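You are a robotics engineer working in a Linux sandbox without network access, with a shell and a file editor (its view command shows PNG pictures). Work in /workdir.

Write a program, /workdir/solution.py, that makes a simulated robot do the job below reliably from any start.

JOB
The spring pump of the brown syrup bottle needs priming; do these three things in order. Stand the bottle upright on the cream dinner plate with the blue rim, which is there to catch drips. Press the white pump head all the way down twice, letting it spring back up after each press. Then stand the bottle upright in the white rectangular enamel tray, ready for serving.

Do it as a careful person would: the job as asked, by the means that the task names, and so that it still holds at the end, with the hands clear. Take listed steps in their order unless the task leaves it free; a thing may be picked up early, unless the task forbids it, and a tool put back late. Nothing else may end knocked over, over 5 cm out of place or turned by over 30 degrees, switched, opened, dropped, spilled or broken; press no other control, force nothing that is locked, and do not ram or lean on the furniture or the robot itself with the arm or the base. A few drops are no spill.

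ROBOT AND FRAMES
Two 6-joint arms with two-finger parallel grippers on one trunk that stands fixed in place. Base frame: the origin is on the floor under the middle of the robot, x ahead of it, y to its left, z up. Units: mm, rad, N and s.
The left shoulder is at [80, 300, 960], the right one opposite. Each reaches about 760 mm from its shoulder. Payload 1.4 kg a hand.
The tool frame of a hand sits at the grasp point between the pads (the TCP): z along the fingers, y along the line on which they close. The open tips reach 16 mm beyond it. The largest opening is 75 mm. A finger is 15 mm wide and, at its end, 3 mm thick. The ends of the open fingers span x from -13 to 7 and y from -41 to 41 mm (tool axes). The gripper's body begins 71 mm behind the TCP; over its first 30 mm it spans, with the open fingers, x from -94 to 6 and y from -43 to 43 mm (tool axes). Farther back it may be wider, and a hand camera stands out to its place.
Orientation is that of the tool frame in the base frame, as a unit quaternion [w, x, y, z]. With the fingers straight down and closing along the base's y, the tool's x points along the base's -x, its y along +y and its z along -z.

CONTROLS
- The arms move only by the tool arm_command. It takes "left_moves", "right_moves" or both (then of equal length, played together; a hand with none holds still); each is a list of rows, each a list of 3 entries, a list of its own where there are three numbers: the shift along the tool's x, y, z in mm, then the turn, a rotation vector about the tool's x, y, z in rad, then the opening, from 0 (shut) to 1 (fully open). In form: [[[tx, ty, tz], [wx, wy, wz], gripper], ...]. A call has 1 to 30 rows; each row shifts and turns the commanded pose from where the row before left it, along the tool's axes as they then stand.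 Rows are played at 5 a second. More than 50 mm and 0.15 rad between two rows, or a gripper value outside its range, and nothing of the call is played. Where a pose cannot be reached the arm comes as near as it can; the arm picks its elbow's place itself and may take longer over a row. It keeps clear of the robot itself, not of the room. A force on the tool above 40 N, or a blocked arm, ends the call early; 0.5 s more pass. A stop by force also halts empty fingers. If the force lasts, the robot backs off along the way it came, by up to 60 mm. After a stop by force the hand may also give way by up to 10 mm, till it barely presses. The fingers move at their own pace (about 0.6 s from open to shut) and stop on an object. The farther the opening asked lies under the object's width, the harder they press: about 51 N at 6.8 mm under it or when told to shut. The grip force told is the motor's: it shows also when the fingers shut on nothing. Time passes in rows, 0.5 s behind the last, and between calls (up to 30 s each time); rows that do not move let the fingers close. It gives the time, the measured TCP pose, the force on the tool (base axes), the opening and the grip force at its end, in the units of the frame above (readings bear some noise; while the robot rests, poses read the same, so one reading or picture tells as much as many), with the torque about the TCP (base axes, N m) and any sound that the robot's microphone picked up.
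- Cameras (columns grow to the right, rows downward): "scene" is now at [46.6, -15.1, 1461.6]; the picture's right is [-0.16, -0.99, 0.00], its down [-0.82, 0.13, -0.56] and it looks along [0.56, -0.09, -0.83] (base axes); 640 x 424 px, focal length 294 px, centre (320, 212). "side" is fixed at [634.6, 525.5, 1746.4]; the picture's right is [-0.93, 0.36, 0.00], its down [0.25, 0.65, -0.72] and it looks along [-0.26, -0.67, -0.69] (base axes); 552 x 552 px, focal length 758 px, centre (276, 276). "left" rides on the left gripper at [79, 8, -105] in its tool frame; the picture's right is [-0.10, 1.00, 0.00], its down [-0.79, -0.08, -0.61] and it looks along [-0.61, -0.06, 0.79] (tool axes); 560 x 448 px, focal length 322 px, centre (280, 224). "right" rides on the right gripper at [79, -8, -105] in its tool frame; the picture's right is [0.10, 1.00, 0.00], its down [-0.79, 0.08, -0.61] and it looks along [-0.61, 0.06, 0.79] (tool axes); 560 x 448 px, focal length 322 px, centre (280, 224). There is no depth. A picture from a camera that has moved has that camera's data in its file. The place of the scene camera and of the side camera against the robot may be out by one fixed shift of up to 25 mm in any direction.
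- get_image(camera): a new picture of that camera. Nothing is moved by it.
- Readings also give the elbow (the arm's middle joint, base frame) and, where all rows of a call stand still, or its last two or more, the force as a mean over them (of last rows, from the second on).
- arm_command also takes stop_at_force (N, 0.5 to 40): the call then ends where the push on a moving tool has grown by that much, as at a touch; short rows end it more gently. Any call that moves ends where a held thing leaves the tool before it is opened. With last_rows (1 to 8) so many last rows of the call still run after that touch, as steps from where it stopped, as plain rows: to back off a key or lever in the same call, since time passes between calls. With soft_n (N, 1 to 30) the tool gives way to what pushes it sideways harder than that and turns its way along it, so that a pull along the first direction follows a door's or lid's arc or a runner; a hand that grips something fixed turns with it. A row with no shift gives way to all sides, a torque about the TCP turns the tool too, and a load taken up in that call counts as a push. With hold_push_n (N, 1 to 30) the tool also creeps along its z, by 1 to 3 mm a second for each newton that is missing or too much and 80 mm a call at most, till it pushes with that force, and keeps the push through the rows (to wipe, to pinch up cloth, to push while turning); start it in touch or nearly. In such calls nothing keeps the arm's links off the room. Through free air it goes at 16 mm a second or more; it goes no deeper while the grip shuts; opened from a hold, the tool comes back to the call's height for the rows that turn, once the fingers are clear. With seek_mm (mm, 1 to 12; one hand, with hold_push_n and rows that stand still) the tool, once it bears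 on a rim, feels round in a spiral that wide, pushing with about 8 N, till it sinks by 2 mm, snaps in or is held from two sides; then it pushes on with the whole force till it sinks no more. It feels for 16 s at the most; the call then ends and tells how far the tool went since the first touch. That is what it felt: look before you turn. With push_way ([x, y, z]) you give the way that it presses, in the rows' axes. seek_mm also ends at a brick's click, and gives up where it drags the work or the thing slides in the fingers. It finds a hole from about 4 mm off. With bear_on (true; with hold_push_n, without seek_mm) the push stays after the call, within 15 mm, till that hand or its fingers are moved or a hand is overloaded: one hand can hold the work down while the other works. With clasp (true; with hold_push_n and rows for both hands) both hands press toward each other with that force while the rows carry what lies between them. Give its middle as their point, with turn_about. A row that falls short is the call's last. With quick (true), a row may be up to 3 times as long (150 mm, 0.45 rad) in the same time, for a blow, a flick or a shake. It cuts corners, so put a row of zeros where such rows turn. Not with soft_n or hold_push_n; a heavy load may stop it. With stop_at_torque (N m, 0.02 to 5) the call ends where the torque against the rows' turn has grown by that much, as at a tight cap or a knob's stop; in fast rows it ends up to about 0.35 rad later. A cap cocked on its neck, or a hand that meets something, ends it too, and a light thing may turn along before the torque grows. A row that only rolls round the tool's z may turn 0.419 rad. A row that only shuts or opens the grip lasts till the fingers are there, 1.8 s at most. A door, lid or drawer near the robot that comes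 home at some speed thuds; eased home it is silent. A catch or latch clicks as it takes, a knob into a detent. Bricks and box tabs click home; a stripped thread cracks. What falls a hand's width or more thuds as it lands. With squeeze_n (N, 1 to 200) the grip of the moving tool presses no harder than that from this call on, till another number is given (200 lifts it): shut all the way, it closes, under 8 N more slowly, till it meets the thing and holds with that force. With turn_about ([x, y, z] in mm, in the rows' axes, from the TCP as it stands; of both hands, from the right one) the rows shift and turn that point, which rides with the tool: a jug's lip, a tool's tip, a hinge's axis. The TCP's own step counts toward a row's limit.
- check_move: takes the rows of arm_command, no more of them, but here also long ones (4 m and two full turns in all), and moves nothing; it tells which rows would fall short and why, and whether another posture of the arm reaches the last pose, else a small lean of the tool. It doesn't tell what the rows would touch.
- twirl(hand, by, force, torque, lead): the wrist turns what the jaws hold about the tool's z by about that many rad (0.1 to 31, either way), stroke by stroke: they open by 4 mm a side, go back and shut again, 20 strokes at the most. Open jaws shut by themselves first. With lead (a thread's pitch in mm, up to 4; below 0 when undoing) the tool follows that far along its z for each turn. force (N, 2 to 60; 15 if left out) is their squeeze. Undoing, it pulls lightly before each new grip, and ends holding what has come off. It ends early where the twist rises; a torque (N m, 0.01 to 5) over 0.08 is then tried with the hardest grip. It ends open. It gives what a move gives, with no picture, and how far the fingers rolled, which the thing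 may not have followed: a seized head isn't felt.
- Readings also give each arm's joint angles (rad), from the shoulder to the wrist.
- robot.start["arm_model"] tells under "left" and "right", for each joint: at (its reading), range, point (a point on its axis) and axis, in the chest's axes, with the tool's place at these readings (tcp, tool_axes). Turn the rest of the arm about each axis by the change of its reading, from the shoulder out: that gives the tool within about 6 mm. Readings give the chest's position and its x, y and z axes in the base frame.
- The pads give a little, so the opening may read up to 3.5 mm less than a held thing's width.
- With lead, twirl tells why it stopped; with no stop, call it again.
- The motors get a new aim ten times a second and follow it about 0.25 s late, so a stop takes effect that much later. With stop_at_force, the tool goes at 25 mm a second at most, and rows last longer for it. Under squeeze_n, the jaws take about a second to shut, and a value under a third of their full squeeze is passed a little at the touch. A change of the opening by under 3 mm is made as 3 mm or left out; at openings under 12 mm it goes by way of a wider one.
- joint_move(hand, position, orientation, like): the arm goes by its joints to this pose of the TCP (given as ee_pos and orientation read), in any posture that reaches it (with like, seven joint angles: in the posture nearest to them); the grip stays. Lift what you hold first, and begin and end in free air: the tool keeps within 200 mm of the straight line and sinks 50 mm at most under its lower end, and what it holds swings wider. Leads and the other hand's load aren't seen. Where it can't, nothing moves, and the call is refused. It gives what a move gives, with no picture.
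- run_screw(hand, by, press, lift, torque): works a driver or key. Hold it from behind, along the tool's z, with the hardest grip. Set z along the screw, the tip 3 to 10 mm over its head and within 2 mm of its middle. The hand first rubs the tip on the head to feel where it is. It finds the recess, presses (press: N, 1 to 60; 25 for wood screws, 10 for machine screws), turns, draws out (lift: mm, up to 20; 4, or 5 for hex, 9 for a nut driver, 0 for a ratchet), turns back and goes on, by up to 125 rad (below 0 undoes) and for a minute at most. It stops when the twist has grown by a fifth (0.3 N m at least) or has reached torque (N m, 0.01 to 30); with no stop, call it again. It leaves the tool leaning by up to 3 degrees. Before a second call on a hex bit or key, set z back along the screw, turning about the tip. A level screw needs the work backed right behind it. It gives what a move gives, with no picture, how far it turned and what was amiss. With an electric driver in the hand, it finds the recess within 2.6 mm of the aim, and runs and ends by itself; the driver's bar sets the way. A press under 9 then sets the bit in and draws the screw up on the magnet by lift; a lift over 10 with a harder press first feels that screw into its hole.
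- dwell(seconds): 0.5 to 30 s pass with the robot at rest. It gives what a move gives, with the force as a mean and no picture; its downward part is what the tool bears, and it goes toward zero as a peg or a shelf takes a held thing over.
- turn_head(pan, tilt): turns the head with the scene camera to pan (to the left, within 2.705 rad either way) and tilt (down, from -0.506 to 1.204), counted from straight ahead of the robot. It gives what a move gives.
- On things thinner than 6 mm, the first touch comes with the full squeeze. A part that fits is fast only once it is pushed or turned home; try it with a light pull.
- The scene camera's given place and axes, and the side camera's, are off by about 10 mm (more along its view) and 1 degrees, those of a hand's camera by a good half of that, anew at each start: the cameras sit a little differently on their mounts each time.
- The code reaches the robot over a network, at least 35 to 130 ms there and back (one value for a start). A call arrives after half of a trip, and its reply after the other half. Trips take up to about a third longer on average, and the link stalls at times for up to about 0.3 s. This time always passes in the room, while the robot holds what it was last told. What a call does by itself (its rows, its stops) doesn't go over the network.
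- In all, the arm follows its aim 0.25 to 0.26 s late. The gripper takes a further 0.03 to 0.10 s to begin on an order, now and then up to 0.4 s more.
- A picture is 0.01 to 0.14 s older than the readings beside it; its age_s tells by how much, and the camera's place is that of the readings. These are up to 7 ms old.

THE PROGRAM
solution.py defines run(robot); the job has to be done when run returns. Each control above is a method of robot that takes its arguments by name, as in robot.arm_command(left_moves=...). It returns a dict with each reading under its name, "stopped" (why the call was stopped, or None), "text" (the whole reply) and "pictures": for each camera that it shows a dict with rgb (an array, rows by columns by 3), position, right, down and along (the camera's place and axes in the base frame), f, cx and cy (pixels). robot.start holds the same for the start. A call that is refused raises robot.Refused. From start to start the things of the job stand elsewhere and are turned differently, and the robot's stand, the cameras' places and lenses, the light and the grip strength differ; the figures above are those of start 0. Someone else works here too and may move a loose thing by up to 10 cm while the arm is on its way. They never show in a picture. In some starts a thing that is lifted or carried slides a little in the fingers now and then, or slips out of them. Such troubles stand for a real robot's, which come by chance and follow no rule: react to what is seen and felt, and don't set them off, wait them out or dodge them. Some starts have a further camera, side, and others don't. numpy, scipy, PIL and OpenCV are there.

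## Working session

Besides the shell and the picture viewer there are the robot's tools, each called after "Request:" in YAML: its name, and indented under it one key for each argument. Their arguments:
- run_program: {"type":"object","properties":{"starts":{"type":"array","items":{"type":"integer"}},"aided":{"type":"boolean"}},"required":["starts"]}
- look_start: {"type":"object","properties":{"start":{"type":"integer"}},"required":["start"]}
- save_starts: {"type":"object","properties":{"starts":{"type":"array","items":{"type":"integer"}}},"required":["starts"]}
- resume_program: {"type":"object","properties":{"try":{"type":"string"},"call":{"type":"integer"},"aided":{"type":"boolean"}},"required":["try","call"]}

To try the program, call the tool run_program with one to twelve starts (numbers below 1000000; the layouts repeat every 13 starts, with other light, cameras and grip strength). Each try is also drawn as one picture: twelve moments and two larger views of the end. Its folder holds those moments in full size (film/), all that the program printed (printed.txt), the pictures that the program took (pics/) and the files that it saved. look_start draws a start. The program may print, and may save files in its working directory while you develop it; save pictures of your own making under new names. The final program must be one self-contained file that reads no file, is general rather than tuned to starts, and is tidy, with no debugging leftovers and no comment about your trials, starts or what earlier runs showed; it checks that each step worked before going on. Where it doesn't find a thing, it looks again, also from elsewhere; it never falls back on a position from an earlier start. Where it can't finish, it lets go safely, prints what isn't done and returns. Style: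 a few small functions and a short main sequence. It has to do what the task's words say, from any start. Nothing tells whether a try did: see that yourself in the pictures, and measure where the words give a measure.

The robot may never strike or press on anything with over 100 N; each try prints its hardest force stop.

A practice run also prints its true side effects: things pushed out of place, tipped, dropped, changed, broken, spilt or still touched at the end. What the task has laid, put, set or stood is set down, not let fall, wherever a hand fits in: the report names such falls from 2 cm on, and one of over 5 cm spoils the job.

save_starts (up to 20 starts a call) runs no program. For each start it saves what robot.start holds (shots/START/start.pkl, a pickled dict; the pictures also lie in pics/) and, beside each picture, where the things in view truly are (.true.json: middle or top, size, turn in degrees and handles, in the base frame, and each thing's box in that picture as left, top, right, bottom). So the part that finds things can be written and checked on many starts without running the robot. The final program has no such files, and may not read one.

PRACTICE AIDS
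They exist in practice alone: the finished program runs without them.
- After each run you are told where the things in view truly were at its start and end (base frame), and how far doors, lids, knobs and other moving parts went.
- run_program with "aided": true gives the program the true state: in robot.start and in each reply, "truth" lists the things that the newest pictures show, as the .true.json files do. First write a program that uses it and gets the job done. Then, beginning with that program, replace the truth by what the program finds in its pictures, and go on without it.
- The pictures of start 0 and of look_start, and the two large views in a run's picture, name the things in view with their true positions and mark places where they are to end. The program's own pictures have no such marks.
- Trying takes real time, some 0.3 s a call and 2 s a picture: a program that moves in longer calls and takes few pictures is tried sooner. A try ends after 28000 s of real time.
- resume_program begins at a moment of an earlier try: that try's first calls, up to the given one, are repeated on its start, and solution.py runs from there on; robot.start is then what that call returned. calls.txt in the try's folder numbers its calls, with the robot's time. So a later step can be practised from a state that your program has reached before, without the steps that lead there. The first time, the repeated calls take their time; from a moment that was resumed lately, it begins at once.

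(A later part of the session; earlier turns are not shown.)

```bash
cd /workdir && sed -n 520,1089p solution.py
```

```text
def arm_base(hand):
    return np.array([60.0, 300.0 * SIDE[hand], 960.0])


def joints_of(hand, p, axes):
    """Swing, shoulder, elbow and the wrist's pitch, yaw and roll; out of reach, the elbow is straight."""
    wrist = p + axes @ WRIST - arm_base(hand)
    m = rotation("Z", -bearing(wrist)) @ axes
    slope = np.arctan2(m[..., 0, 2], m[..., 2, 2]) % (2 * np.pi)
    r, z = np.hypot(wrist[..., 0], wrist[..., 1]) - 20 - LINK * np.sin(slope), wrist[..., 2] - LINK * np.cos(slope)
    elbow = np.arccos(np.clip((r * r + z * z - UPPER_ARM ** 2 - FOREARM ** 2) / (2 * UPPER_ARM * FOREARM), -1, 1))
    shoulder = np.arctan2(r, z) - np.arctan2(FOREARM * np.sin(elbow), UPPER_ARM + FOREARM * np.cos(elbow))
    return np.stack([bearing(wrist), shoulder, elbow, slope - shoulder - elbow,
                     -np.arcsin(m[..., 1, 2]), np.arctan2(m[..., 1, 0], m[..., 1, 1])], -1)


def pose_of(hand, q):
    slopes, lengths = np.cumsum(q[..., 1:4], -1), np.array([UPPER_ARM, FOREARM, LINK])
    r, z = 20 + np.sin(slopes) @ lengths, np.cos(slopes) @ lengths
    axes = rotation("Z", q[..., 0]) @ rotation("YXZ", slopes[..., 2], q[..., 4], q[..., 5])
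    return arm_base(hand) + r[..., None] * heading(q[..., 0]) + z[..., None] * UP - axes @ WRIST, axes


def levers(hand, q):
    """The lever of an upright force at the TCP about each joint."""
    return (pose_of(hand, q[..., None, :] + 1e-4 * np.eye(6))[0][..., 2] - pose_of(hand, q)[0][..., 2:]) / 1e-4


def strain(q):
    """How near joints are to their limits: 0 when easy, 1 at a limit."""
    swing, shoulder, elbow, pitch, yaw, roll = np.moveaxis(q, -1, 0)
    return np.max([abs(swing) / 0.6 - 1.7, -shoulder / 0.5 - 1.4, np.cos(elbow) / 0.65 - 0.5, elbow / 0.4 - 6,
                   abs(pitch - 0.24) / 0.4 - 2.75, abs(yaw) / 0.9 - 0.67, abs(roll) / 0.6 - 2.3], 0).clip(0)


class Arm:
    """One arm: where it is to be, the load it bears, and what its camera has taught about its errors."""

    def __init__(self, robot, hand):
        self.robot, self.hand, self.reply = robot, hand, robot.start
        self.p, self.az, self.pitch, self.load = self.read("ee_pos"), 0.0, 0.0, 0.0
        self.offset, self.offsets = np.zeros(3), [np.zeros(2)]  # from the scene camera's places to this arm's
        self.lean = np.zeros(3)  # of the hand against its readings
        self.width, self.skew, self.hang = 0.0, np.zeros(3), 0.0  # how the bottle sits in the fingers
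        self.approach, self.failures = None, []  # azimuths: the present one, and those that met a setback
        self.gap = 0.0  # how far the hand is still short of its goal at the bottle
        self.open_pictures = [robot.start["pictures"][hand]]
        axes, view = Rot.from_quat(np.roll(self.read("orientation"), -1)).as_matrix(), View(self.open_pictures[0])
        self.told_mount = self.mount = axes.T @ (view.place - self.p), axes.T @ view.axes

    def read(self, name):
        return np.array(self.reply[f"{self.hand}_{name}"], float)

    def sag(self, p, axes):
        """The turn from the hand's axes as read to its true ones."""
        swing = rotation("Z", bearing(p + axes @ WRIST - arm_base(self.hand)))
        return swing @ leaning(self.lean) @ swing.swapaxes(-1, -2)

    def joints(self, p, az, pitch):
        axes = rotation("Z", az) @ leaning(self.skew) @ tool_axes(0, pitch)
        return joints_of(self.hand, p, self.sag(p, axes).swapaxes(-1, -2) @ axes)

    def reaches(self, p, az, pitch):
        return strain(self.joints(p, az, pitch)) < 1

    def move(self, p, az=None, pitch=None):
        """Go to a pose, with each joint told so much more as the load bends it back."""
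        az, pitch = self.az if az is None else az, self.pitch if pitch is None else pitch
        if not self.reaches(p, az, pitch):
            raise Setback(f"a pose is out of the {self.hand} arm's reach")
        q = self.joints(p, az, pitch)
        position, axes = pose_of(self.hand, q + GIVE * levers(self.hand, q) * self.load)
        self.reply = self.robot.joint_move(hand=self.hand, position=position.tolist(),
                                           orientation=np.roll(Rot.from_matrix(axes).as_quat(), 1).tolist(),
                                           like=self.read("joint angles").tolist())
        self.p, self.az, self.pitch = np.array(p), az, pitch
        if self.reply["stopped"]:
            self.p, self.load = self.read("ee_pos"), max(self.load, 0.0) if self.read("grip_width") > 6 else 0.0
            raise Setback(self.reply["stopped"])

    def go(self, p, pitch=None, step=50):
        """Move in a straight line."""
        start, first, count = self.p, self.pitch, int(np.linalg.norm(p - self.p) / step) + 1
        for share in np.arange(1, count + 1) / count:
            self.move(start + (p - start) * share, pitch=first if pitch is None else first + (pitch - first) * share)

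    def bear(self, p, az=None, gain=1.0, step=14):
        """One step toward p against an unknown load, which is learned from how far the last step fell short."""
        height = self.read("ee_pos")[2]
        give = GIVE @ levers(self.hand, self.joints(self.p, self.az, self.pitch)) ** 2
        self.load += gain * (self.p[2] - height) / give
        self.move(at_height(p[:2], height + np.clip(p[2] - height, -step, step)), az)

    def relax(self, toward=None):
        """Let go of the load gradually and stay at the height reached."""
        end = self.p if toward is None else toward
        for x, y, self.load in np.linspace([*self.p[:2], self.load], [*end[:2], 0], int(abs(self.load) / 5) + 2)[1:]:
            self.move(np.array([x, y, self.read("ee_pos")[2]]))

    def grip(self, opening):
        self.reply = self.robot.arm_command(**{f"{self.hand}_moves": [[[0, 0, 0], [0, 0, 0], opening]] * 3})
        return self.read("grip_width")

    def park(self):
        self.skew, self.hang, place = np.zeros(3), 0.0, np.array([330.0, 300.0 * SIDE[self.hand], 1310.0])
        if np.any(self.p != place):
            self.move(place, 0.0, 0.17)

    def hulls(self):
        """Corners round the hand and round the forearm, as the scene camera has them."""
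        ball, wrist = unit(grid(*[[-1.0, -0.3, 0.3, 1]] * 3)), self.p + tool_axes(self.az, self.pitch) @ WRIST
        return [np.vstack([end + radius * ball, wrist + 72 * ball]) - self.offset
                for end, radius in ((self.p, 25), (self.read("elbow"), 55))]

    def learn_mount(self, picture=None):
        """Find the camera's place on the hand anew with one more picture of the open fingers."""
        if self.read("grip_width") > 74 and len(self.open_pictures) < 6:
            self.open_pictures.append(picture or self.robot.get_image(camera=self.hand)["pictures"][self.hand])
            if picture:
                self.mount = find_mount(self.open_pictures, *self.told_mount)

    def look(self):
        """A picture of the hand's camera, placed by the readings, and the TCP at that moment."""
        picture = self.robot.get_image(camera=self.hand)["pictures"][self.hand]
        self.learn_mount(picture)
        view = View(picture)
        axes = view.axes @ self.told_mount[1].T
        p = view.place - axes @ self.told_mount[0]
        axes = self.sag(p, axes) @ axes
        view.place, view.axes = p + axes @ self.mount[0], axes @ self.mount[1]
        for side in (1, -1):
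            view.hide(p + ((FINGER + [0, self.read("grip_width") / 2, 0]) * [1, side, 1]) @ axes.T)
        return view, p

    def straighten(self, lean):
        """Take note that an upright thing seemed to lean so in the last picture."""
        self.lean = self.lean - rotation("Z", -self.joints(self.p, self.az, self.pitch)[0]) @ [*lean, 0]


# Planning: which hand comes from where. Azimuths are counted in TURNS steps round the upright.

TURNS = 72
AZIMUTHS = np.arange(TURNS) * 2 * np.pi / TURNS
CARRY_PITCHES, PRESS_PITCHES = np.radians([0, 7, 14, 21]), np.radians([10, 15, 20, 25, 30, 37, 45, 53])
LOOK_PITCH, STANDOFFS = 0.35, (190, 160, 130, 100)
OFF_MIDDLE = 15.0  # the bottle stands so far off the plate's middle, for the long spout's sake
UNSECURED = 2.5 * ramp(abs(wrap(AZIMUTHS)), 1.05, 0.6)  # the cost of a hold with no finger under the spout

Carry = namedtuple("Carry", "arm pitch pick_az put_az spot")
Press = namedtuple("Press", "arm pitch az")
Turn = namedtuple("Turn", "arm az start end")


def turn_index(az):
    return int(round(az * TURNS / (2 * np.pi))) % TURNS


def pose_cost(arm, counter, places, pitch, lifts):
    """For each place of the TCP and each azimuth, how awkward it is to come there and move up and down by lifts."""
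    p, ahead, side = places[:, None] + arm.offset, heading(AZIMUTHS), SIDE[arm.hand]
    poses = [(p + lift * UP, pitch) for lift in lifts]
    poses += [(p - 65 * ahead, pitch), (p - STANDOFFS[-1] * ahead, max(pitch, LOOK_PITCH))]
    worst = np.max([strain(arm.joints(place, AZIMUTHS, tilt)) for place, tilt in poses], 0)
    outward = np.maximum(side * (places[:, None] - 340 * ahead)[..., 1] + 125 - counter.wall(side), 0)
    aslant = wrap(AZIMUTHS - bearing(p - arm_base(arm.hand)))
    hiding = ramp(abs(wrap(AZIMUTHS - bearing(p))), 0.75, 0.35)
    failed = sum(abs(wrap(AZIMUTHS - az)) < 0.2 for az in arm.failures)
    cost = worst ** 3 / (1.1 - np.minimum(worst, 1)) + (outward / 25) ** 2 + 0.5 * aslant ** 2 + 0.7 * hiding + failed
    return np.where((worst < 1) & (np.cos(AZIMUTHS) > 0), cost, np.inf)


def spout_cost(free):
    """For each turn of the spout against the hand, the risk of touching it if it is free up to that turn."""
    over = np.maximum(abs(wrap(AZIMUTHS)) - free, 0)
    return np.where(over < 0.42, (over / 0.14) ** 2, np.inf)


def by_spout(cost):
    """A cost for each turn of the spout against the hand, as a table by hand azimuth and spout azimuth."""
    return cost[(np.arange(TURNS) - np.arange(TURNS)[:, None]) % TURNS]


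def no_way(arms, text):
    """The setback for want of a plan. Things may be nearer than they seem, so the next plan hopes for that."""
    for arm in arms:
        arm.offset = (arm.offset + [-60, 0, 0]) / 2
    return Setback(text)


def plan_presses(arms, counter, feet):
    """The ways to press a pump, and their costs by way, by place of the bottle and by azimuth of the spout."""
    ways, costs = [], []
    for arm in arms:
        for pitch in PRESS_PITCHES:
            tcp = feet + (HEAD_TOP - tool_axes(0, pitch)[2] @ FINGERTIP) * UP
            lever = abs(levers(arm.hand, arm.joints(tcp[:, None] + arm.offset, AZIMUTHS, pitch))[..., 3:]).max(-1)
            cost = pose_cost(arm, counter, tcp, pitch, (-35, 12)) + (lever / 175) ** 6 + 3 * (pitch - 0.7) ** 2
            ways += [Press(arm, pitch, wrap(az)) for az in AZIMUTHS]
            costs.append((cost[:, :, None] + by_spout(spout_cost(2.2))).swapaxes(0, 1))
    return ways, np.concatenate(costs)


def plan_press(arms, counter):
    ways, costs = plan_presses(arms, counter, counter.foot[None])
    costs = costs[:, 0, turn_index(counter.spout)]
    way = ways[costs.argmin()]
    if not np.isfinite(costs.min()):
        raise no_way(arms, "no hand reaches the pump head")
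    return way


def plate_goals(arms, counter):
    """Places off the plate's middle, each for the spout's azimuths that bring the nozzle over the plate."""
    sides = AZIMUTHS[::4]
    feet = counter.plate.middle - OFF_MIDDLE * heading(sides)
    far = np.min([np.linalg.norm(feet - arm_base(arm.hand), axis=1) for arm in arms], 0)
    costs = np.minimum(plan_presses(arms, counter, feet)[1].min(0), far[:, None] / 20)
    return feet, np.where(abs(wrap(AZIMUTHS - sides[:, None])) < 0.2, costs, np.inf)


def tray_goals(tray):
    """Places along the tray's middle line, for any azimuth of the spout."""
    along = np.array([-40.0, -20, 0, 20, 40])[:, None]
    return tray.middle + along * heading(tray.yaw), (along / 50) ** 2 + np.zeros(TURNS)


def plan_carry(arms, counter, spout, goals, goal_costs):
    """The cost and the first of the best series of up to three carries to a goal (goal_costs: by spout azimuth)."""
    relays, room = counter.free_spots()
    spots, index = np.vstack([goals, relays, counter.foot]), np.arange(TURNS)
    way = np.linalg.norm(relays - counter.foot, axis=1) + np.linalg.norm(relays - goals.mean(0), axis=1)
    bother = (np.maximum(90 - room, 0) / 35) ** 2 + (way - np.linalg.norm(goals.mean(0) - counter.foot)) / 150
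    holds = [(arm, pitch, pose_cost(arm, counter, spots + GRIP * UP, pitch, (0, LIFT)) + 3 * (pitch - 0.25) ** 2,
              spout_cost(1.66 - 0.9 * pitch) + UNSECURED) for arm in arms for pitch in CARRY_PITCHES]
    to_go = np.vstack([goal_costs, np.full((len(relays) + 1, TURNS), np.inf)])
    spout = turn_index(spout)
    for _ in range(3):
        then, plans = to_go.copy(), []
        for arm, pitch, cost, risk in holds:
            puts = (cost[:, :, None] + then[:, (index[:, None] + index) % TURNS]).reshape(-1, TURNS)
            picks = cost[:, :, None] + by_spout(risk + puts.min(0)) + 1.5
            relay = slice(len(goals), -1)
            to_go[relay] = np.minimum(to_go[relay], picks[relay].min(1) + bother[:, None])
            pick = picks[-1, :, spout].argmin()
            spot, put = divmod(puts[:, (spout - pick) % TURNS].argmin(), TURNS)
            plans.append((picks[-1, pick, spout], Carry(arm, pitch, *wrap(AZIMUTHS[[pick, put]]), spots[spot])))
    return min(plans, key=lambda plan: plan[0])


def plan_turn(arms, counter, angle):
    """The cost and the way of swinging a spout that faces the robot round by angle, with the shut fingertips."""
    az = wrap(counter.spout + np.pi)
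    tips = 81 * heading(counter.spout + np.array([-0.48 * np.sign(angle), angle])) + (SPOUT_HEIGHT - 6) * UP
    path = tips - tool_axes(az, LOOK_PITCH) @ FINGERTIP
    costs = [pose_cost(arm, counter, counter.foot + path, LOOK_PITCH, (0,))[:, turn_index(az)].max() for arm in arms]
    return min(costs) + 7, Turn(arms[np.argmin(costs)], az, *(path - GRIP * UP))


def plan_move(arms, counter, goals):
    """The next carry toward the goals; or a turn of the bottle, if its spout bars every good hold."""
    plans = [plan_carry(arms, counter, counter.spout, *goals)]
    for angle in (-1.0, 1.0):
        cost, turn = plan_turn(arms, counter, angle)
        if cost < plans[0][0]:
            plans.append((cost + plan_carry(arms, counter, counter.spout + angle, *goals)[0], turn))
    cost, move = min(plans, key=lambda plan: plan[0])
    if not np.isfinite(cost):
        raise no_way(arms, "no hand can take the bottle there")
    return move


# The job

CLEARANCE = 8.0  # of the fingertips over the pump head before a stroke


def find_bottle(arm, last, slack, sunk=None, wide=False):
    """The bottle near where it last was and the way from the TCP to its collar in upright axes, or None."""
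    view, tcp = arm.look()
    fit = fit_bottle(view, [last.collar], slack, last.lean, sunk)
    reach, rolls = (110, (0, -0.09, 0.09)) if wide else (40, (0,))
    offsets = grid(np.arange(-reach, reach + 1, 6.0), np.arange(-reach, reach + 1, 3.5), np.arange(-45, 46, 3.0))
    for roll in rolls:
        if fit.support < 0.55 or wide and not roll:
            lean = roll * heading(arm.az)[:2]
            down = -GRIP * leaning(lean)[:, 2]
            foot, _ = search_bottle(view, last.collar + down + offsets @ rotation("Z", arm.az).T, 90, lean)
            collars = [view.place + k * (foot - down - view.place) for k in (0.8, 0.87, 0.93, 1, 1.08, 1.16)]
            other = fit_bottle(view, collars, slack, last.lean + lean, sunk)
            fit = other if other.support > fit.support + 0.03 else fit
    return (fit, leaning(fit.lean).T @ (fit.collar - tcp)) if fit.support > 0.45 else None


def sight(*args, **options):
    """Like find_bottle, with a second picture if need be."""
    found = find_bottle(*args, **options) or find_bottle(*args, **options)
    if not found:
        raise Setback("the hand's camera does not make out the bottle")
    return found


def face_bottle(arm, counter, az, pitch):
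    """Bring the open hand down in front of the bottle and find it there; gives the way to its collar."""
    collar, pitch = counter.foot + GRIP * UP + arm.offset, max(pitch, LOOK_PITCH)
    stands = [collar - back * heading(az) + 10 * UP for back in STANDOFFS]
    pairs = [(stand + rise * UP, stand) for rise in (90, 45, 0) for stand in stands]
    above, stand = next((pair for pair in pairs if arm.reaches(np.array(pair), az, pitch).all()), pairs[-1])
    arm.learn_mount()
    arm.approach, arm.gap = az, (collar - stand) @ heading(az)
    arm.move(above, az, pitch)
    arm.learn_mount()
    arm.go(stand)
    fit, way = sight(arm, Fit(collar, np.zeros(2), 0, 0), 0.08, wide=True)
    arm.straighten(fit.lean)
    offset = arm.read("ee_pos") + way - GRIP * UP - counter.foot
    if np.linalg.norm(offset[:2]) > 75:
        raise Setback("the bottle has been moved")
    arm.offset = offset
    return way


def close_in(arm, way, goal, pitch, stations):
    """Steer the TCP by its camera to the place goal from the collar, stopping short by stations on the way."""
    stations = [short for short in stations if short < np.linalg.norm((way + goal)[:2]) - 15]
    for short, gain in [(short, 1.0) for short in (*stations, 0)] + [(0, 0.7)] * 5:
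        last, arm.gap = Fit(arm.read("ee_pos") + way, np.zeros(2), 0, 0), short
        arm.go(arm.p + gain * (way + goal) - short * heading(arm.az), pitch if short < 100 else arm.pitch, 40)
        fit, way = sight(arm, last, 0.03)
        if np.linalg.norm(fit.collar - last.collar) > max(16, 0.55 * short):
            raise Setback("the bottle has been moved")
        if short > 60:
            arm.straighten(fit.lean)
        if short == 0 and abs(way + goal).max() < 4:
            break
    if np.linalg.norm(way + goal) > 7:
        raise Setback("the hand does not settle at the bottle")
    return fit, way


def confirm(arm, counter, way):
    """Make sure that the bottle stands where it was surveyed: seen there, or met with an offset met before."""
    arm.offset = arm.read("ee_pos") + way - GRIP * UP - counter.foot
    news = np.linalg.norm(arm.offset[:2] - arm.offsets, axis=1).min()
    arm.offsets.append(arm.offset[:2])
    if news > 30 and (np.linalg.norm(arm.offset[:2]) > 62 or glass_near(counter.look(), counter.foot, 15) is None):
        raise Setback("the bottle may have been moved")


def sight_held(arm):
    """How the bottle hangs in the fingers, and the way from the TCP to its collar once it is upright."""
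    view, tcp = arm.look()
    slides = grid([-5, 0, 5], [-5, 0, 5], -GRIP - np.arange(-4, 42, 3.0))
    finds = [(*search_bottle(view, tcp + slides @ leaning(lean).T, 90, lean), lean)
             for lean in grid(*[np.radians(np.arange(-28, 29, 7))] * 2)]
    fits = [fit_bottle(view, [foot + GRIP * leaning(lean)[:, 2]], 0.15, lean)
            for foot, _, lean in sorted(finds, key=lambda found: -found[1])[:8]]
    off_axis = [np.linalg.norm(np.cross(fit.collar - tcp, leaning(fit.lean)[:, 2])) for fit in fits]
    fit = fits[np.argmax([fit.support - 0.005 * off for fit, off in zip(fits, off_axis)])]
    return fit, leaning(fit.lean).T @ (fit.collar - tcp)


def slid(arm):
    """Whether the fingers have changed their opening since they took hold."""
    if arm.read("grip_width") < 6:
        arm.load = 0.0
        raise Setback("the bottle slipped out of the hand")
    return abs(arm.read("grip_width") - arm.width) > 1.2


def lift(arm, height):
    """Take up the bottle's weight and raise it."""
    for _ in range(25):
        arm.bear(at_height(arm.p[:2], height + arm.hang))
        if slid(arm) or arm.read("ee_pos")[2] > height + arm.hang - 4:
            return
        if arm.load > 12:
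            break
    raise Setback("the bottle does not come up")


def rehang(arm, height):
    """Raise a bottle that has slid in the fingers, and turn the hand till it hangs upright."""
    while slid(arm):
        arm.width = arm.read("grip_width")
        arm.move(arm.p)
    fit, way = sight_held(arm)
    arm.hang = -way[2]
    lift(arm, height)
    turn = rotation("Z", -arm.az) @ [*fit.lean, 0] / 6
    for _ in range(6):
        arm.skew = arm.skew - turn
        if not arm.reaches(arm.p, arm.az, arm.pitch):
            arm.skew = arm.skew + turn
            break
        arm.bear(at_height(arm.p[:2], height + arm.hang), gain=0.5)


def travel(arm, goal, az):
    """Carry the bottle level, as far as the arm reaches; True if that is near the goal."""
    start, first = arm.p, arm.az
    count = int(max(np.linalg.norm((goal - start)[:2]) / 30, abs(az - first) / 0.12)) + 1
    for share in np.arange(1, count + 2).clip(0, count) / count:
        if slid(arm):
            rehang(arm, goal[2])
        p, turned = at_height((start + (goal - start) * share)[:2], goal[2] + arm.hang), first + (az - first) * share
        if arm.reaches(p, turned, arm.pitch):
            arm.bear(p, turned, 0.5)
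    return np.linalg.norm((goal - arm.p)[:2]) < 15


def set_down(arm):
    """Lower the bottle until the hand no longer bears it."""
    for _ in range(30):
        if arm.load < 0.8:
            return arm.relax()
        arm.bear(arm.p - 50 * UP)
    raise Setback("the bottle does not come to stand")


def carry_bottle(counter, carry):
    """Take the bottle by its collar, bring it over its new place under the scene camera's eye, and set it down."""
    arm = carry.arm
    way = face_bottle(arm, counter, carry.pick_az, carry.pitch)
    confirm(arm, counter, close_in(arm, way, np.zeros(3), carry.pitch, (115, 65, 25))[1])
    home = at_height(arm.p[:2], arm.read("ee_pos")[2] + COUNTER + LIFT - counter.foot[2])
    spot, way = carry.spot, (carry.spot - counter.foot - 6 * heading(carry.put_az)) * [1, 1, 0]
    if not (arm.reaches(home, arm.az, arm.pitch) and arm.reaches(home + way, carry.put_az, arm.pitch)):
        raise Setback("the planned carry is out of reach")
    arm.width, counter.set_down = arm.grip(0), False
    if abs(arm.width - 2 * COLLAR + 1) > 3:
        raise Setback("the fingers missed the collar")
    lift(arm, home[2])
    for _ in range(3):
        if not travel(arm, at_height((arm.p + way)[:2], home[2]), carry.put_az):
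            travel(arm, home, carry.pick_az)
            raise Setback("the bottle's place is out of reach")
        spot, way = counter.follow(arm, spot)
        if np.linalg.norm(way) < 7:
            break
    set_down(arm)
    slid(arm)
    counter.set_down = True


def turn_bottle(counter, turn):
    """Put the shut fingertips beside the spout and push it round."""
    arm = turn.arm
    way = face_bottle(arm, counter, turn.az, LOOK_PITCH)
    arm.grip(0)
    close_in(arm, way, turn.start, LOOK_PITCH, (50,))
    start = arm.p
    arm.go(start + turn.end - turn.start, step=20)
    arm.go(start - 30 * heading(turn.az))


def move_bottle(arms, counter, goals):
    move = plan_move(arms, counter, goals)
    (turn_bottle if isinstance(move, Turn) else carry_bottle)(counter, move)


def stroke(arm, counter, fit, goal):
    """Press ever harder, with the fingertips kept mid-head, until the camera sees them sink no more; let up."""
    above, aim, depths, astray = arm.p, arm.p[:2], [-CLEARANCE] * 3, 0
    try:
        while depths[-1] < STROKE - 5 or np.ptp(depths[-3:]) > 1.5:
            if astray > 1:
                raise Setback("the fingertips are off the pump head")
            if arm.load < -34:
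                raise Setback("the pump head does not go down")
            arm.load -= 2.0
            arm.move(at_height(aim, arm.read("ee_pos")[2]))
            found = find_bottle(arm, fit, 0.03, np.clip(depths[-1] + 2, 0, STROKE))
            if found:
                miss = found[1] + goal
                aim = aim + np.clip(0.4 * miss[:2], -3, 3)
                astray = 0 if np.linalg.norm(miss[:2]) < HEAD and miss[2] < CLEARANCE + STROKE + 9 else astray + 1
                if not astray:
                    fit, depths = found[0], depths + [miss[2] - CLEARANCE]
    finally:
        sunk = depths[-1] - depths[:5][-1]
        counter.strokes += int(sunk > STROKE - 2 or depths[-1] >= STROKE - 5 and np.ptp(depths[-2:]) <= 1.5)
    arm.relax(above)
    arm.go(above)


def press_pump(counter, press):
    """Put the shut fingertips over the pump head and make the strokes that are still due."""
    arm, pitch, az = press
    way = face_bottle(arm, counter, az, pitch)
    arm.grip(0)
    goal = (HEAD_TOP - GRIP + CLEARANCE) * UP + 2 * heading(az) - tool_axes(az, pitch) @ FINGERTIP
    fit, way = close_in(arm, way, goal, pitch, (110, 55))
    confirm(arm, counter, way)
    while counter.strokes < 2:
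        stroke(arm, counter, fit, goal)
        if sight(arm, fit, 0.03, 0.0)[0].sunk > 5:
            raise Setback("the pump head has not sprung back")
        if counter.strokes < 2:
            fit, way = close_in(arm, -goal, goal, pitch, ())


def withdraw(arm):
    """Set down what is held, let go, draw the hand back no farther than it came from, raise it and park it."""
    if arm.approach is not None and arm.p[2] < 1250:
        if arm.load > 0:
            set_down(arm)
        arm.relax()
        arm.grip(0.75)
        arm.grip(1)
        backs = [-40 * heading(arm.az) + 4 * UP for back in (40, 80, 120) if arm.gap + back < STANDOFFS[0] - 1]
        for shift in backs + [45 * UP] * 2:
            pitches = [arm.pitch + more for more in (0, 0.08, 0.16)]
            pitches = [pitch for pitch in pitches if arm.reaches(arm.p + shift, arm.az, pitch)]
            if pitches:
                arm.move(arm.p + shift, pitch=pitches[0])
    arm.approach = None
    arm.park()


def stand_on_plate(arms, counter):
    """True if the bottle stands on the plate with its nozzle over it; otherwise one move toward that."""
    plate, nozzle = counter.plate, counter.foot + NOZZLE * heading(counter.spout)
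    if counter.set_down and plate.distance(counter.foot) < -84 and plate.distance(nozzle) < -12:
        return True
    move_bottle(arms, counter, plate_goals(arms, counter))


def prime(arms, counter):
    """True if the pump has had its two strokes; otherwise they are made, over the plate."""
    if counter.strokes >= 2:
        return True
    if stand_on_plate(arms, counter):
        press_pump(counter, plan_press(arms, counter))


def stand_in_tray(arms, counter):
    """True if the bottle stands in the tray, clear of its walls; otherwise one move toward that."""
    if counter.set_down and counter.tray.distance(counter.foot) < -BODY - 14:
        return True
    move_bottle(arms, counter, tray_goals(counter.tray))


def persist(step, arms, counter, tries=12):
    """Clear the hands, look and work at a step, until a look shows that it is done."""
    for left in range(tries, -1, -1):
        try:
            for arm in arms:
                withdraw(arm)
            if left:
                counter.survey()
                if step(arms, counter):
                    return True
        except (Setback, counter.robot.Refused) as setback:
            print(f"Setback: {setback}.")
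            for arm in arms:
                arm.failures += [] if arm.approach is None else [arm.approach]
    return False


def run(robot):
    arms, counter = [Arm(robot, hand) for hand in SIDE], Counter(robot)
    steps = {"stand the bottle on the plate": stand_on_plate, "press the pump twice": prime,
             "stand the bottle in the tray": stand_in_tray}
    for done, step in enumerate(steps.values()):
        if not persist(step, arms, counter):
            print("Not done:", "; ".join(list(steps)[done:]))
            return
    print("The bottle is primed and stands in the tray.")
```

```bash
cd /workdir && cat t_cast2.py; echo ------; cat t_cast4.py; echo ------; cat t_rank2.py; echo -----; cat util.py; echo ----; cat dev.py; echo; grep -n "DEV" vis.py scene.py arm.py plan.py job.py
```

```text
import sys; sys.argv=sys.argv[:1]+sys.argv[1:]
src=open('t_cast.py').read(); exec(src[:src.index('def one(')])
C=cases()
def stone(v):
    rough=top_view(v,roughness(v),COUNTER)>0.8
    return np.median(top_view(v,blur(v.rgb,2.5),COUNTER)[rough&(abs(MAP-[640,0])<[150,500]).all(-1)],0)
def prep(c):
    f,xy,az=c; v=View(loadpic(f)); s=stone(v); v.rgb=v.rgb*(np.array([140,132,120])/s).astype(np.float32)
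    foot,good=search_bottle(v,FEET[np.linalg.norm(FEET[:,:2]-xy,axis=1)<70],200); fit=fit_bottle(v,[foot+GRIP*UP],0.02)
    return f,az,s,fit.collar-GRIP*leaning(fit.lean)[:,2]
with Pool(2) as p: P=p.map(prep,C)
pickle.dump(P,open('spout_cases.pkl','wb'))
S=np.array([p[2] for p in P]); print(np.median(S,0),np.percentile(S.mean(1),[0,5,95,100]),np.percentile(S[:,0]/S[:,1],[0,5,50,95,100]),np.percentile(S[:,2]/S[:,1],[0,5,50,95,100]))
------
src=open('t_cast.py').read(); exec(src[:src.index('def cases(')])
P=pickle.load(open('spout_cases.pkl','rb')); REF=np.array([119,109,97.]); AZ=np.radians(np.arange(-180,180,2))
F=[]
for f,az,s,foot in P:
    view=View(loadpic(f)); view.rgb=view.rgb*(REF/s).astype(np.float32)
    azimuths, turns = AZ, np.linspace(-1.25, 1.25, 21)
    marks = on_bottle(view, foot[None], grid([BODY - 1], turns, np.arange(30, 86, 5)))
    off_label = abs(wrap(bearing(view.place - foot) + turns - azimuths[:, None]))
    def agree(img):
        label = ramp(mean_seen(sample(img, marks).reshape(len(turns), -1), 0.45), 0.2, 0.7) - 0.5
        return (ramp(off_label, LABEL_SPAN + 0.15, LABEL_SPAN - 0.15) * label).mean(1)
    head = foot + SPOUT_HEIGHT * UP
    bars = view.pixels(head + heading(azimuths)[:, None] * np.linspace(24, 100, 24)[:, None])
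    reach = int(view.f * SPOUT_RADIUS / np.linalg.norm(head - view.place) + 1.5)
    strength = np.nan_to_num(edge_profiles(tone_of(view.rgb), bars.reshape(-1, 12, 2), reach)[0])
    edges = (strength / (strength + 0.15)).reshape(len(azimuths), 2, -1).mean(1)
    grey=blur(np.log(view.rgb.mean(2)+25),0.6)
    line=cv2.morphologyEx(grey,cv2.MORPH_BLACKHAT,np.ones((5,5)))
    across=unit(bars[:,-1:]-bars[:,:1])[...,::-1]*[1,-1]
    dark=np.max([mean_seen(sample(ramp(line,0,0.3),bars+k*across),0) for k in (-1,0,1)],0)
    e1,e2=edges[:, :reach].max(1),edges[:, reach + 1:].max(1)
    F.append(dict(off=abs(wrap(AZ-np.radians(az))),a0=agree(1-brownness(view.rgb)),a1=agree(ramp(blur(view.rgb[...,1],0.8),45,80)),a2=agree(ramp(blur(view.rgb[...,1],0.8),55,95)),
       p150=mean_seen(sample(paleness(view.rgb,150),bars),0),p120=mean_seen(sample(paleness(view.rgb,120),bars),0),e=e1+e2,emin=2*np.minimum(e1,e2),dark=dark,first=f.endswith('004_scene.png')))
for ex in ('3*a0+p150+e','3*a1+p150+e','3*a2+p150+e','3*a1+p120+e','3*a1+p150+e-dark','3*a1+p150+e-2*dark','3*a1+0.5*p150+e-dark','3*a1+0.5*p120+e-dark','3*a1+0.5*p150+emin-dark','3*a1+0.5*p150+e-1.5*dark','3*a1+e-1.5*dark'):
    M=[];E=[]
    for d in F:
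        c=eval(ex,{},d); M.append(c[d['off']<0.2].max()-c[d['off']>0.5].max()); E.append(np.degrees(d['off'][c.argmax()]))
    print('%-28s'%ex,np.percentile(M,[0,1,2,5,10,50]),'wrong',sum(e>15 for e in E),'first min %.2f'%min(m for m,d in zip(M,F) if d['first']),'err95 %.0f'%np.percentile(E,95))
------
import pickle,sys,numpy as np
np.set_printoptions(precision=2,suppress=True,linewidth=200)
R=pickle.load(open(sys.argv[1],'rb'))
for name in ('plate','tray'):
    rows=[]
    for f,res in R:
        F=res[name]; good=[k for k in F if k[4]]; bad=[k for k in F if not k[4]]
        g=max(good,key=lambda k:k[0]) if good else (0,0,0,np.zeros(4)); b=max(bad,key=lambda k:k[0])
        rank=next((i for i,k in enumerate(F) if k[4] and k[0]>g[0]-0.06),99)
        rows.append((g[0]-b[0],rank,f[5:].replace('pics/','')[:-10],g,b))
    print(name,'time %.1f'%np.mean([r[name+'_t'] for _,r in R]),'ranks',np.bincount(np.minimum([r[1] for r in rows],30)))
    print(' good q',np.percentile([r[3][0] for r in rows],[0,2,10,50]),'sup',np.percentile([r[3][1] for r in rows],[0,2,10,50]),' bad q',np.percentile([r[4][0] for r in rows],[100,98,90,50]),'sup',np.percentile([r[4][1] for r in rows],[100,98,90,50]))
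    for r in sorted(rows,key=lambda r:r[0]-0.02*r[1])[:9]: print('  %.2f rank %d %s'%r[:3],'good',np.array(r[3][:3]),'bad',np.array(r[4][:3]),r[4][3][:2].round())
-----
import pickle,json,glob,numpy as np,cv2
from PIL import Image
def start(i): return pickle.load(open(f'/workdir/shots/{i}/start.pkl','rb'))
def truth(i):
    T={}
    for f in glob.glob(f'/workdir/shots/{i}/pics/*.true.json'):
        for t in json.load(open(f))['things']: T[t['name']]=t
    return T
def loadpic(path):
    p=json.load(open(path.replace('.png','.json')))
    for k in ('position','right','down','along'): p[k]=np.array(p[k],float)
    p['rgb']=np.array(Image.open(path).convert('RGB'))
    return p
def proj(p,P):
    d=np.asarray(P,float)-p['position']
    z=d@p['along']
    return np.stack([p['cx']+p['f']*(d@p['right'])/z,p['cy']+p['f']*(d@p['down'])/z],-1)
def ray(p,u,v):
    return p['along']+p['right']*(u-p['cx'])/p['f']+p['down']*(v-p['cy'])/p['f']
def sheet(ims,cols,path):
    h=max(i.shape[0] for i in ims); w=max(i.shape[1] for i in ims)
    rows=(len(ims)+cols-1)//cols
    W=np.zeros((rows*h,cols*w,3),np.uint8)
    for k,i in enumerate(ims):
        if i.ndim==2: i=np.dstack([i]*3)
        W[(k//cols)*h:(k//cols)*h+i.shape[0],(k%cols)*w:(k%cols)*w+i.shape[1]]=i
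    Image.fromarray(W).save(path)
def load(p):
    out=[]
    with open(p,'rb') as f:
        while True:
            try: out.append(pickle.load(f))
            except EOFError: return out
def shots(run):
    "(file, shot record, following log text) for each picture of a dev run"
    S=load(run+'/shots.pkl')
    files=sorted((f for f in glob.glob(run+'/pics/*.png') if not f.split('/')[-1].startswith('000')),key=lambda f:int(f.split('/')[-1].split('_')[0]))
    return list(zip(files,S))
def surveys(run):
    ns={int(l.split()[1]) for l in open(run+'/log.txt') if l.startswith('SURVEY')}
    return [(f,s) for f,s in shots(run) if s['n'] in ns]
----


import pickle, time
np.set_printoptions(precision=1, suppress=True, linewidth=200)
LOG = open("log.txt", "w")
KEPT = open("kept.pkl", "wb")
SHOTS = open("shots.pkl", "wb")
B = "cocoa syrup bottle"
TRUE, COUNT = {}, [0]
def log(*a):
    print(*a, file=LOG, flush=True)
def log_curve(s): pass
def keep(tag, item):
    pass
def dev_start(robot):
    def wrapped(name):
        f = getattr(robot, name)
        def g(**k):
            r = f(**k); COUNT[0] += 1
            if "truth" in r:
                for t in r["truth"]:
                    if t["name"] in TRUE and t["name"] != B and "centre" in t and np.linalg.norm(np.subtract(t["centre"], TRUE[t["name"]]["centre"])) > 2.5 and "pump" not in t["name"]:
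                        log("  MOVED", COUNT[0], t["name"], TRUE[t["name"]]["centre"], t["centre"])
                TRUE.update({t["name"]: t for t in r["truth"]})
            if name == "get_image":
                pickle.dump(dict(n=COUNT[0], camera=k["camera"], true={n: TRUE.get(n) for n in (B, "dirty plate", "enamel tray", "syrup pump")}, reads={a: b for a, b in r.items() if a.startswith(("left_", "right_"))}), SHOTS); SHOTS.flush()
            return r
        setattr(robot, name, g)
    for name in ("joint_move", "arm_command", "get_image", "turn_head", "dwell"): wrapped(name)
def truth_text():
    if B not in TRUE: return ""
    t = TRUE[B]
    return "| true %s tilt %s yaw %s pump %s" % (t["centre"], t["tilt"], t["yaw"], TRUE.get("syrup pump", {}).get("now"))
def log_move(s):
    heard = [l for l in s.reply["text"].split("\n") if "sound" in l or "hear" in l]
    log("   ", COUNT[0], s.hand[0], "t", s.reply["clock"], "p", s.p, "az %.0f pi %.0f" % (np.degrees(s.az), np.degrees(s.pitch)), "err", s.read("ee_pos") - s.p, "load %.1f" % s.load,
        "w", s.read("grip_width"), s.reply["stopped"] or "", heard or "", truth_text())
def log_sight(arm, view, tcp, last, first, fit):
    T = rotation("Z", -arm.az)
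    log("  sight", COUNT[0], T @ leaning(fit.lean).T @ (fit.collar - tcp), "jump", T @ (fit.collar - last.collar), "lean", np.degrees(T[:2, :2] @ fit.lean), "sunk %.1f sup %.2f (first %.2f)" % (fit.sunk, fit.support, first.support), truth_text())
    pickle.dump(dict(n=COUNT[0], hand=arm.hand, az=arm.az, pitch=arm.pitch, load=arm.load, place=view.place, axes=view.axes, hidden=np.packbits(view.hidden), tcp=tcp, last=tuple(last), fit=tuple(fit), true=TRUE.get(B), pump=TRUE.get("syrup pump")), KEPT); KEPT.flush()
def log_survey(c):
    log("SURVEY", COUNT[0], "foot", c.foot, "spout %.0f" % np.degrees(c.spout), "plate", c.plate.middle, "tray", c.tray.middle, "rel plate", (c.foot - c.plate.middle)[:2], "rel tray", (c.foot - c.tray.middle)[:2])
    if B in TRUE and "dirty plate" in TRUE and "enamel tray" in TRUE:
        log("   true rel plate", np.subtract(TRUE[B]["centre"], TRUE["dirty plate"]["centre"])[:2], "rel tray", np.subtract(TRUE[B]["centre"], TRUE["enamel tray"]["centre"])[:2], truth_text())
def log_true(robot, tag, spot):
    log("  " + tag, "spot", spot, "rel plate", np.subtract(TRUE[B]["centre"], TRUE["dirty plate"]["centre"])[:2] if "dirty plate" in TRUE else "", "rel tray", np.subtract(TRUE[B]["centre"], TRUE["enamel tray"]["centre"])[:2] if "enamel tray" in TRUE else "")
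def log_plan(cost, move, plans):
    if hasattr(move, "spot"): log("  plan cost %.1f" % min(cost, 99), move.arm.hand, np.degrees(move[1:4]), move.spot, [round(float(p[0]), 1) for p in plans])
    else: log("  TURN cost %.1f" % cost, move.arm.hand, "%.0f" % np.degrees(move.az), move.start, move.end, [round(float(p[0]), 1) for p in plans])

vis.py:160:    log("  mount", x[:3], "sup %.2f" % _)  # DEV
vis.py:295:    log_curve(score)  # DEV
scene.py:66:    log("  held", foot - near, "score %.2f" % score)  # DEV
scene.py:138:        log("  dish", self.name, x[:2], "k %.3f yaw %.0f sup %.2f q %.2f" % (x[2], np.degrees(x[3]), support, quality))  # DEV
scene.py:156:        keep("scene", picture)  # DEV
scene.py:174:        log("  bottle", foot, "score %.2f sup %.2f" % (score, fit.support), "lean", np.degrees(fit.lean))  # DEV
scene.py:189:        log_survey(self)  # DEV
arm.py:94:        log_move(self)  # DEV
arm.py:120:        log_move(self)  # DEV
plan.py:70:    log("  press plan cost %.1f" % costs.min(), way.arm.hand, np.degrees(way[1:]))  # DEV
plan.py:131:    log_plan(cost, move, plans)  # DEV
job.py:12:    first = fit  # DEV
job.py:23:    log_sight(arm, view, tcp, last, first, fit)  # DEV
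job.py:49:    log("  offset", offset)  # DEV
job.py:79:    log("  confirm", arm.offset, news)  # DEV
job.py:94:    log_sight(arm, view, tcp, fit, fit, fit)  # DEV
job.py:173:        log_true(counter.robot, "hover", spot)  # DEV
job.py:178:    log_true(counter.robot, "down", spot)  # DEV
job.py:220:        log("  STROKES", counter.strokes, np.array(depths))  # DEV
job.py:294:            log("SETBACK", setback)  # DEV
job.py:301:    dev_start(robot)  # DEV
```

```bash
cd /workdir && cat t_cast.py; echo ------; cat t_cast3.py; echo -----; cat t_rank.py; echo ----; cat t_survey2.py; echo ----; cat t_story.py; ls runs | head -50; ls runs | wc -l; df -h . | tail -1
```

```text
import sys,re,os,glob,pickle
for f in ('vis','scene'): exec(open(f+'.py').read())
from util import *
from multiprocessing import Pool
np.set_printoptions(precision=2,suppress=True,linewidth=200)
def log(*a): pass
keep=log_survey=log
CURVE=[]
def log_curve(s): CURVE.append(s)
def cases():
    out=[]
    for run in sorted(glob.glob('runs/019_*')+glob.glob('runs/02[0-47]_*')):
        S=surveys(run); seen=set()
        for f,s in S:
            t=s['true']['cocoa syrup bottle']; key=(round(t['centre'][0]/20),round(t['centre'][1]/20),round(t['yaw']/15))
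            if key not in seen and t['tilt']<3: seen.add(key); out.append((f,np.array(t['centre'][:2]),t['yaw']-90))
    for run in sorted(glob.glob('runs/02[56]_*')+glob.glob('runs/03[0-9]_*')):
        n=int(run.split('start')[1]); t=truth(n%13)['cocoa syrup bottle']
        if os.path.exists(run+'/pics/004_scene.png'): out.append((run+'/pics/004_scene.png',np.array(t['centre'][:2]),t['yaw']-90))
    for k,a in ((77,-42),(130,-42),(189,-55),(249,-112),(308,-74),(368,-130),(381,-130),(440,-82)):
        out.append(('runs/031_start141/pics/%03d_scene.png'%k,np.array([690,-310.]),a))
    return out
def stone(v):
    return np.nanmedian(top_view(v,blur(v.rgb,2.5),COUNTER)[(abs(MAP-[640,0])<[150,400]).all(-1)],0)
FEET=grid(np.arange(340, 820, 5.0), np.arange(-620, 620, 4.0), [COUNTER])
def one(a):
    (f,xy,az),mode=a; v=View(loadpic(f)); s=stone(v)
    if mode=='hue': v.rgb=v.rgb*(REF/REF.mean()/(s/s.mean())).astype(np.float32)
    if mode=='all': v.rgb=v.rgb*(REF/s).astype(np.float32)
    near=np.linalg.norm(FEET[:,:2]-xy,axis=1)<70
    foot,good=search_bottle(v,FEET[near],200); ff,bad=search_bottle(v,FEET[~near&(np.linalg.norm(FEET-foot,axis=1)>70)],200)
    fit=fit_bottle(v,[foot+GRIP*UP],0.02); fb=fit_bottle(v,[ff+GRIP*UP],0.02)
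    find_spout(v,fit.collar-GRIP*leaning(fit.lean)[:,2]); c=CURVE[-1]; off=abs(wrap(np.radians(np.arange(-180,180,2)-az)))
    return f,good,bad,fit.support,fb.support,c[off<0.2].max()-c[off>0.5].max(),np.degrees(off[c.argmax()])
C=cases()
S=np.array([stone(View(loadpic(f))) for f,_,_ in C]); REF=np.median(S,0)
if __name__=='__main__':
    print(len(C),'ref',REF,'mean',np.percentile(S.mean(1),[0,5,95,100]),'r/g',np.percentile(S[:,0]/S[:,1],[0,5,50,95,100]),'b/g',np.percentile(S[:,2]/S[:,1],[0,5,50,95,100]),'141',S[-1])
    for mode in sys.argv[1:]:
        with Pool(2) as p: R=p.map(one,[(c,mode) for c in C])
        A=np.array([r[1:] for r in R]); q=[0,1,5,50]
        print(mode,'score',np.percentile(A[:,0],q),'margin',np.percentile(A[:,0]-A[:,1],q),'sup',np.percentile(A[:,2],q),'false sup',np.percentile(A[:,3],[100,99,95,50]),'\n   spout margin',np.percentile(A[:,4],q),'err',np.percentile(A[:,5],[100,99,95,50]),[(R[i][0][5:].replace('pics/','')[:-10],round(float(A[i,4]),2)) for i in np.argsort(A[:,4])[:4]],flush=True)
------
src=open('t_cast.py').read(); exec(src[:src.index('def cases(')])
P=pickle.load(open('spout_cases.pkl','rb')); REF=np.median([p[2] for p in P],0); AZ=np.radians(np.arange(-180,180,2))
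R=[]
for f,az,s,foot in P:
    v=View(loadpic(f)); v.rgb=v.rgb*(REF/s).astype(np.float32); a=find_spout(v,foot); c=CURVE[-1]; off=abs(wrap(AZ-np.radians(az)))
    R.append((c[off<0.2].max()-c[off>0.5].max(),np.degrees(off[c.argmax()]),f,az,AZ[np.where(off>0.5,c,-9).argmax()],foot,s))
R.sort(key=lambda r:r[0]); print('margin',np.percentile([r[0] for r in R],[0,1,2,5,10,50]),'wrong',sum(r[1]>15 for r in R),'of',len(R)); ims=[]
for m,e,f,az,rival,foot,s in R[:8]:
    v=View(loadpic(f)); im=cv2.resize(np.clip(v.rgb*REF/s,0,255).astype(np.uint8),None,fx=2.5,fy=2.5,interpolation=cv2.INTER_CUBIC)
    for a,col in ((np.radians(az),(0,255,0)),(rival,(255,0,0))): cv2.circle(im,tuple((2.5*v.pixels(foot+184*UP+105*heading(a))+0.75).round().astype(int).tolist()),4,col,1)
    x,y=(2.5*v.pixels(foot+120*UP)).astype(int); t=np.ascontiguousarray(im[max(y-150,0):y+110,x-155:x+155]); cv2.putText(t,'%.2f %s'%(m,f[5:].replace('pics/','')[:-10]),(3,252),0,0.45,(255,255,0),1); ims.append(t)
sheet(ims,4,'m1.png')
-----
import sys,re,os,glob,pickle,time
for f in ('vis','scene'): exec(open(f+'.py').read())
from util import *
from multiprocessing import Pool
def log(*a): pass
keep=log_curve=log_survey=log
def survey_pics(d):
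    fs=[f for f in sorted(glob.glob(d+'/pics/*.png'),key=lambda f:int(os.path.basename(f).split('_')[0])) if not os.path.basename(f).startswith('000')]
    calls=[l.split()[3] for l in open(d+'/calls.txt') if l[0].isdigit()]
    if calls.count('get_image')!=len(fs): return []
    it=iter(fs); seq=''; out=[]
    for c in calls:
        k={'joint_move':'j','arm_command':'a','turn_head':'t','dwell':'d'}.get(c)
        if not k:
            f=next(it); k='S' if 'scene' in f else 'h'
            if k=='S' and re.search(r'(aaj{4,8}|t)$',seq): out.append(f)
        seq+=k
    return out
LAY={i:truth(i) for i in range(13)}
RIMW=float(os.environ.get('W',1.5))
N=int(os.environ.get('N',30))
def one(f):
    n=int(re.search(r'start(\d+)',f)[1]); view=View(loadpic(f)); res={}
    foot, score = search_bottle(view, grid(np.arange(340, 820, 5.0), np.arange(-620, 620, 4.0), [COUNTER]), 200)
    fit = fit_bottle(view, [foot + GRIP * UP], 0.02)
    view.hide(bottle_hull(fit.collar - GRIP * leaning(fit.lean)[:, 2]))
    c=Counter(None)
    for d,name in ((c.plate,'dirty plate'),(c.tray,'enamel tray')):
        T=LAY[n%13][name]; t=np.array(T['centre'][:2]); t0=time.process_time()
        def outline(x): return view.pixels(at_height(x[:2], d.rim) + x[2] * d.strokes() @ rotation("Z", x[3]).T)
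        tone,finds=view.visible(tone_of(view.rgb)),[]
        for middle,yaw,score in d.guesses(view,np.inf,N):
            x, support = fit_outline(tone, outline, [*middle, 1, yaw], [6, 6, 0.03, 1e-4 if d.round else 0.04], lambda xs: 0.2 * ((xs[:, 2] - 1) / 0.03) ** 2, (7, 3))
            ok=np.linalg.norm(x[:2]-t)<55 and (d.round or abs(np.sin(x[3]-np.radians(T['yaw'])))<0.12)
            finds.append((support+0.6*score,support,score,x,ok,middle))
        res[d.name]=finds; res[d.name+'_t']=time.process_time()-t0
        b=max(finds,key=lambda k:k[0]+k[4]); view.hide(at_height(b[3][:2], d.rim) + d.strokes().reshape(-1, 3) @ rotation("Z", b[3][3]).T)
    return f,res
if __name__=='__main__':
    files=[]
    for d in sorted(glob.glob('runs/01[89]_*')+glob.glob('runs/02[0-9]_*')+glob.glob('runs/03[0-9]_*')):
        if not os.path.exists(d+'/calls.txt') or not re.search(r'start\d+$',d): continue
        s=survey_pics(d)
        files+= s[:5]+s[-1:] if 'start115' in d else s[:1]+s[-1:]
    print(len(files))
    with Pool(2) as p: R=p.map(one,files)
    pickle.dump(R,open(sys.argv[1],'wb'))
----
import time,sys,pickle,glob
exec(open('vis.py').read())
L=[]
def log(*a): L.append(a)
def log_curve(s): pass
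def log_survey(s): pass
exec(open('scene.py').read())
import util
np.set_printoptions(precision=1,suppress=True,linewidth=200)
FOOT_SIZE,FOOT_Z=float(sys.argv[1]),float(sys.argv[2])
for run in sorted(glob.glob(sys.argv[3])):
    c=Counter(None)
    for f,s in util.surveys(run)[:5]:
        L.clear(); v=View(util.loadpic(f)); m=c.read(v); T=s['true']
        b=np.array(T['cocoa syrup bottle']['centre'][:2]); out=''
        for d,n in ((c.plate,'dirty plate'),(c.tray,'enamel tray')):
            t=np.array(T[n]['centre'][:2]); R=rotation('Z',-bearing(t-v.place[:2]))[:2,:2]
            if np.linalg.norm(b-t)<60: out+=f' {d.name} bias {R@((c.foot-d.middle)[:2]-(b-t))}'
        print(run[-8:],s['n'],m,c.tray.middle[:2],[l[-1] for l in L if l[0]=='  dish'],out)
----
"""For unaided runs: what happened between surveys, from the calls and pictures."""
import sys,re,os,glob,json,numpy as np
import solution as S, util
from multiprocessing import Pool
def story(d):
    fs=[f for f in sorted(glob.glob(d+'/pics/*.png'),key=lambda f:int(os.path.basename(f).split('_')[0])) if not os.path.basename(f).startswith('000')]
    it=iter(fs); seq=''; marks=[]
    for c in [l.split()[3] for l in open(d+'/calls.txt') if l[0].isdigit()]:
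        k={'joint_move':'j','arm_command':'a','turn_head':'t'}.get(c)
        if not k:
            f=next(it); k='S' if 'scene' in f else 'h'
            if k=='S' and re.search(r'(aaj{1,8}|t)$',seq): marks.append((len(seq),f))
        seq+=k
    c=S.Counter(None); out=[]; prev=None
    for i,f in marks:
        miss=c.read(S.View(util.loadpic(f)))
        if miss: out.append('?'+miss); continue
        if prev:
            part=seq[prev[0]+1:i]; hold=re.search(r'[hS]a(j{5}[jhS]*)aa',part)
            if re.search('(hj){7}',part.split('a',1)[-1]) and not hold: tag='PRESSx%d(off %d, nozzle %d)'%(len(re.findall('(?:hj){8,}',part.split('a',1)[-1])),np.linalg.norm((prev[1]-c.plate.middle)[:2]),c.plate.distance(prev[1]+105*S.heading(prev[2])))
            elif hold: tag='carry'+'+slide'*hold[1].count('h')+('' if 'S' in hold[1] else '+CUT')
            else: tag='abort(moved %d)'%np.linalg.norm((c.foot-prev[1])[:2])
            where='plate' if c.plate.distance(c.foot)<0 else 'tray' if c.tray.distance(c.foot)<0 else ''
            out.append(tag+('>'+where if hold and where else ''))
        prev=(i,c.foot,c.spout)
    return d[5:]+' '+'; '.join(out)
with Pool(2) as p: print('\n'.join(p.map(story,sys.argv[1:])))
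002_start0
003_start0
004_start0
004_start1
004_start10
004_start11
004_start2
004_start3
004_start4
004_start5
004_start6
004_start7
004_start8
004_start9
005_start2
006_start7
006_start8
007_start2
008_start2
009_start2
010_start2
011_start2
011_start4
011_start8
012_start2
013_start2
014_start4
015_start4
016_start0
016_start1
016_start2
016_start3
016_start4
016_start5
017_start10
017_start11
017_start12
017_start6
017_start7
017_start8
017_start9
018_start10
018_start11
018_start2
018_start6
018_start8
018_start9
019_start1
019_start12
019_start2
141
/dev/vda        252G  5.6G   76G   7% /
```

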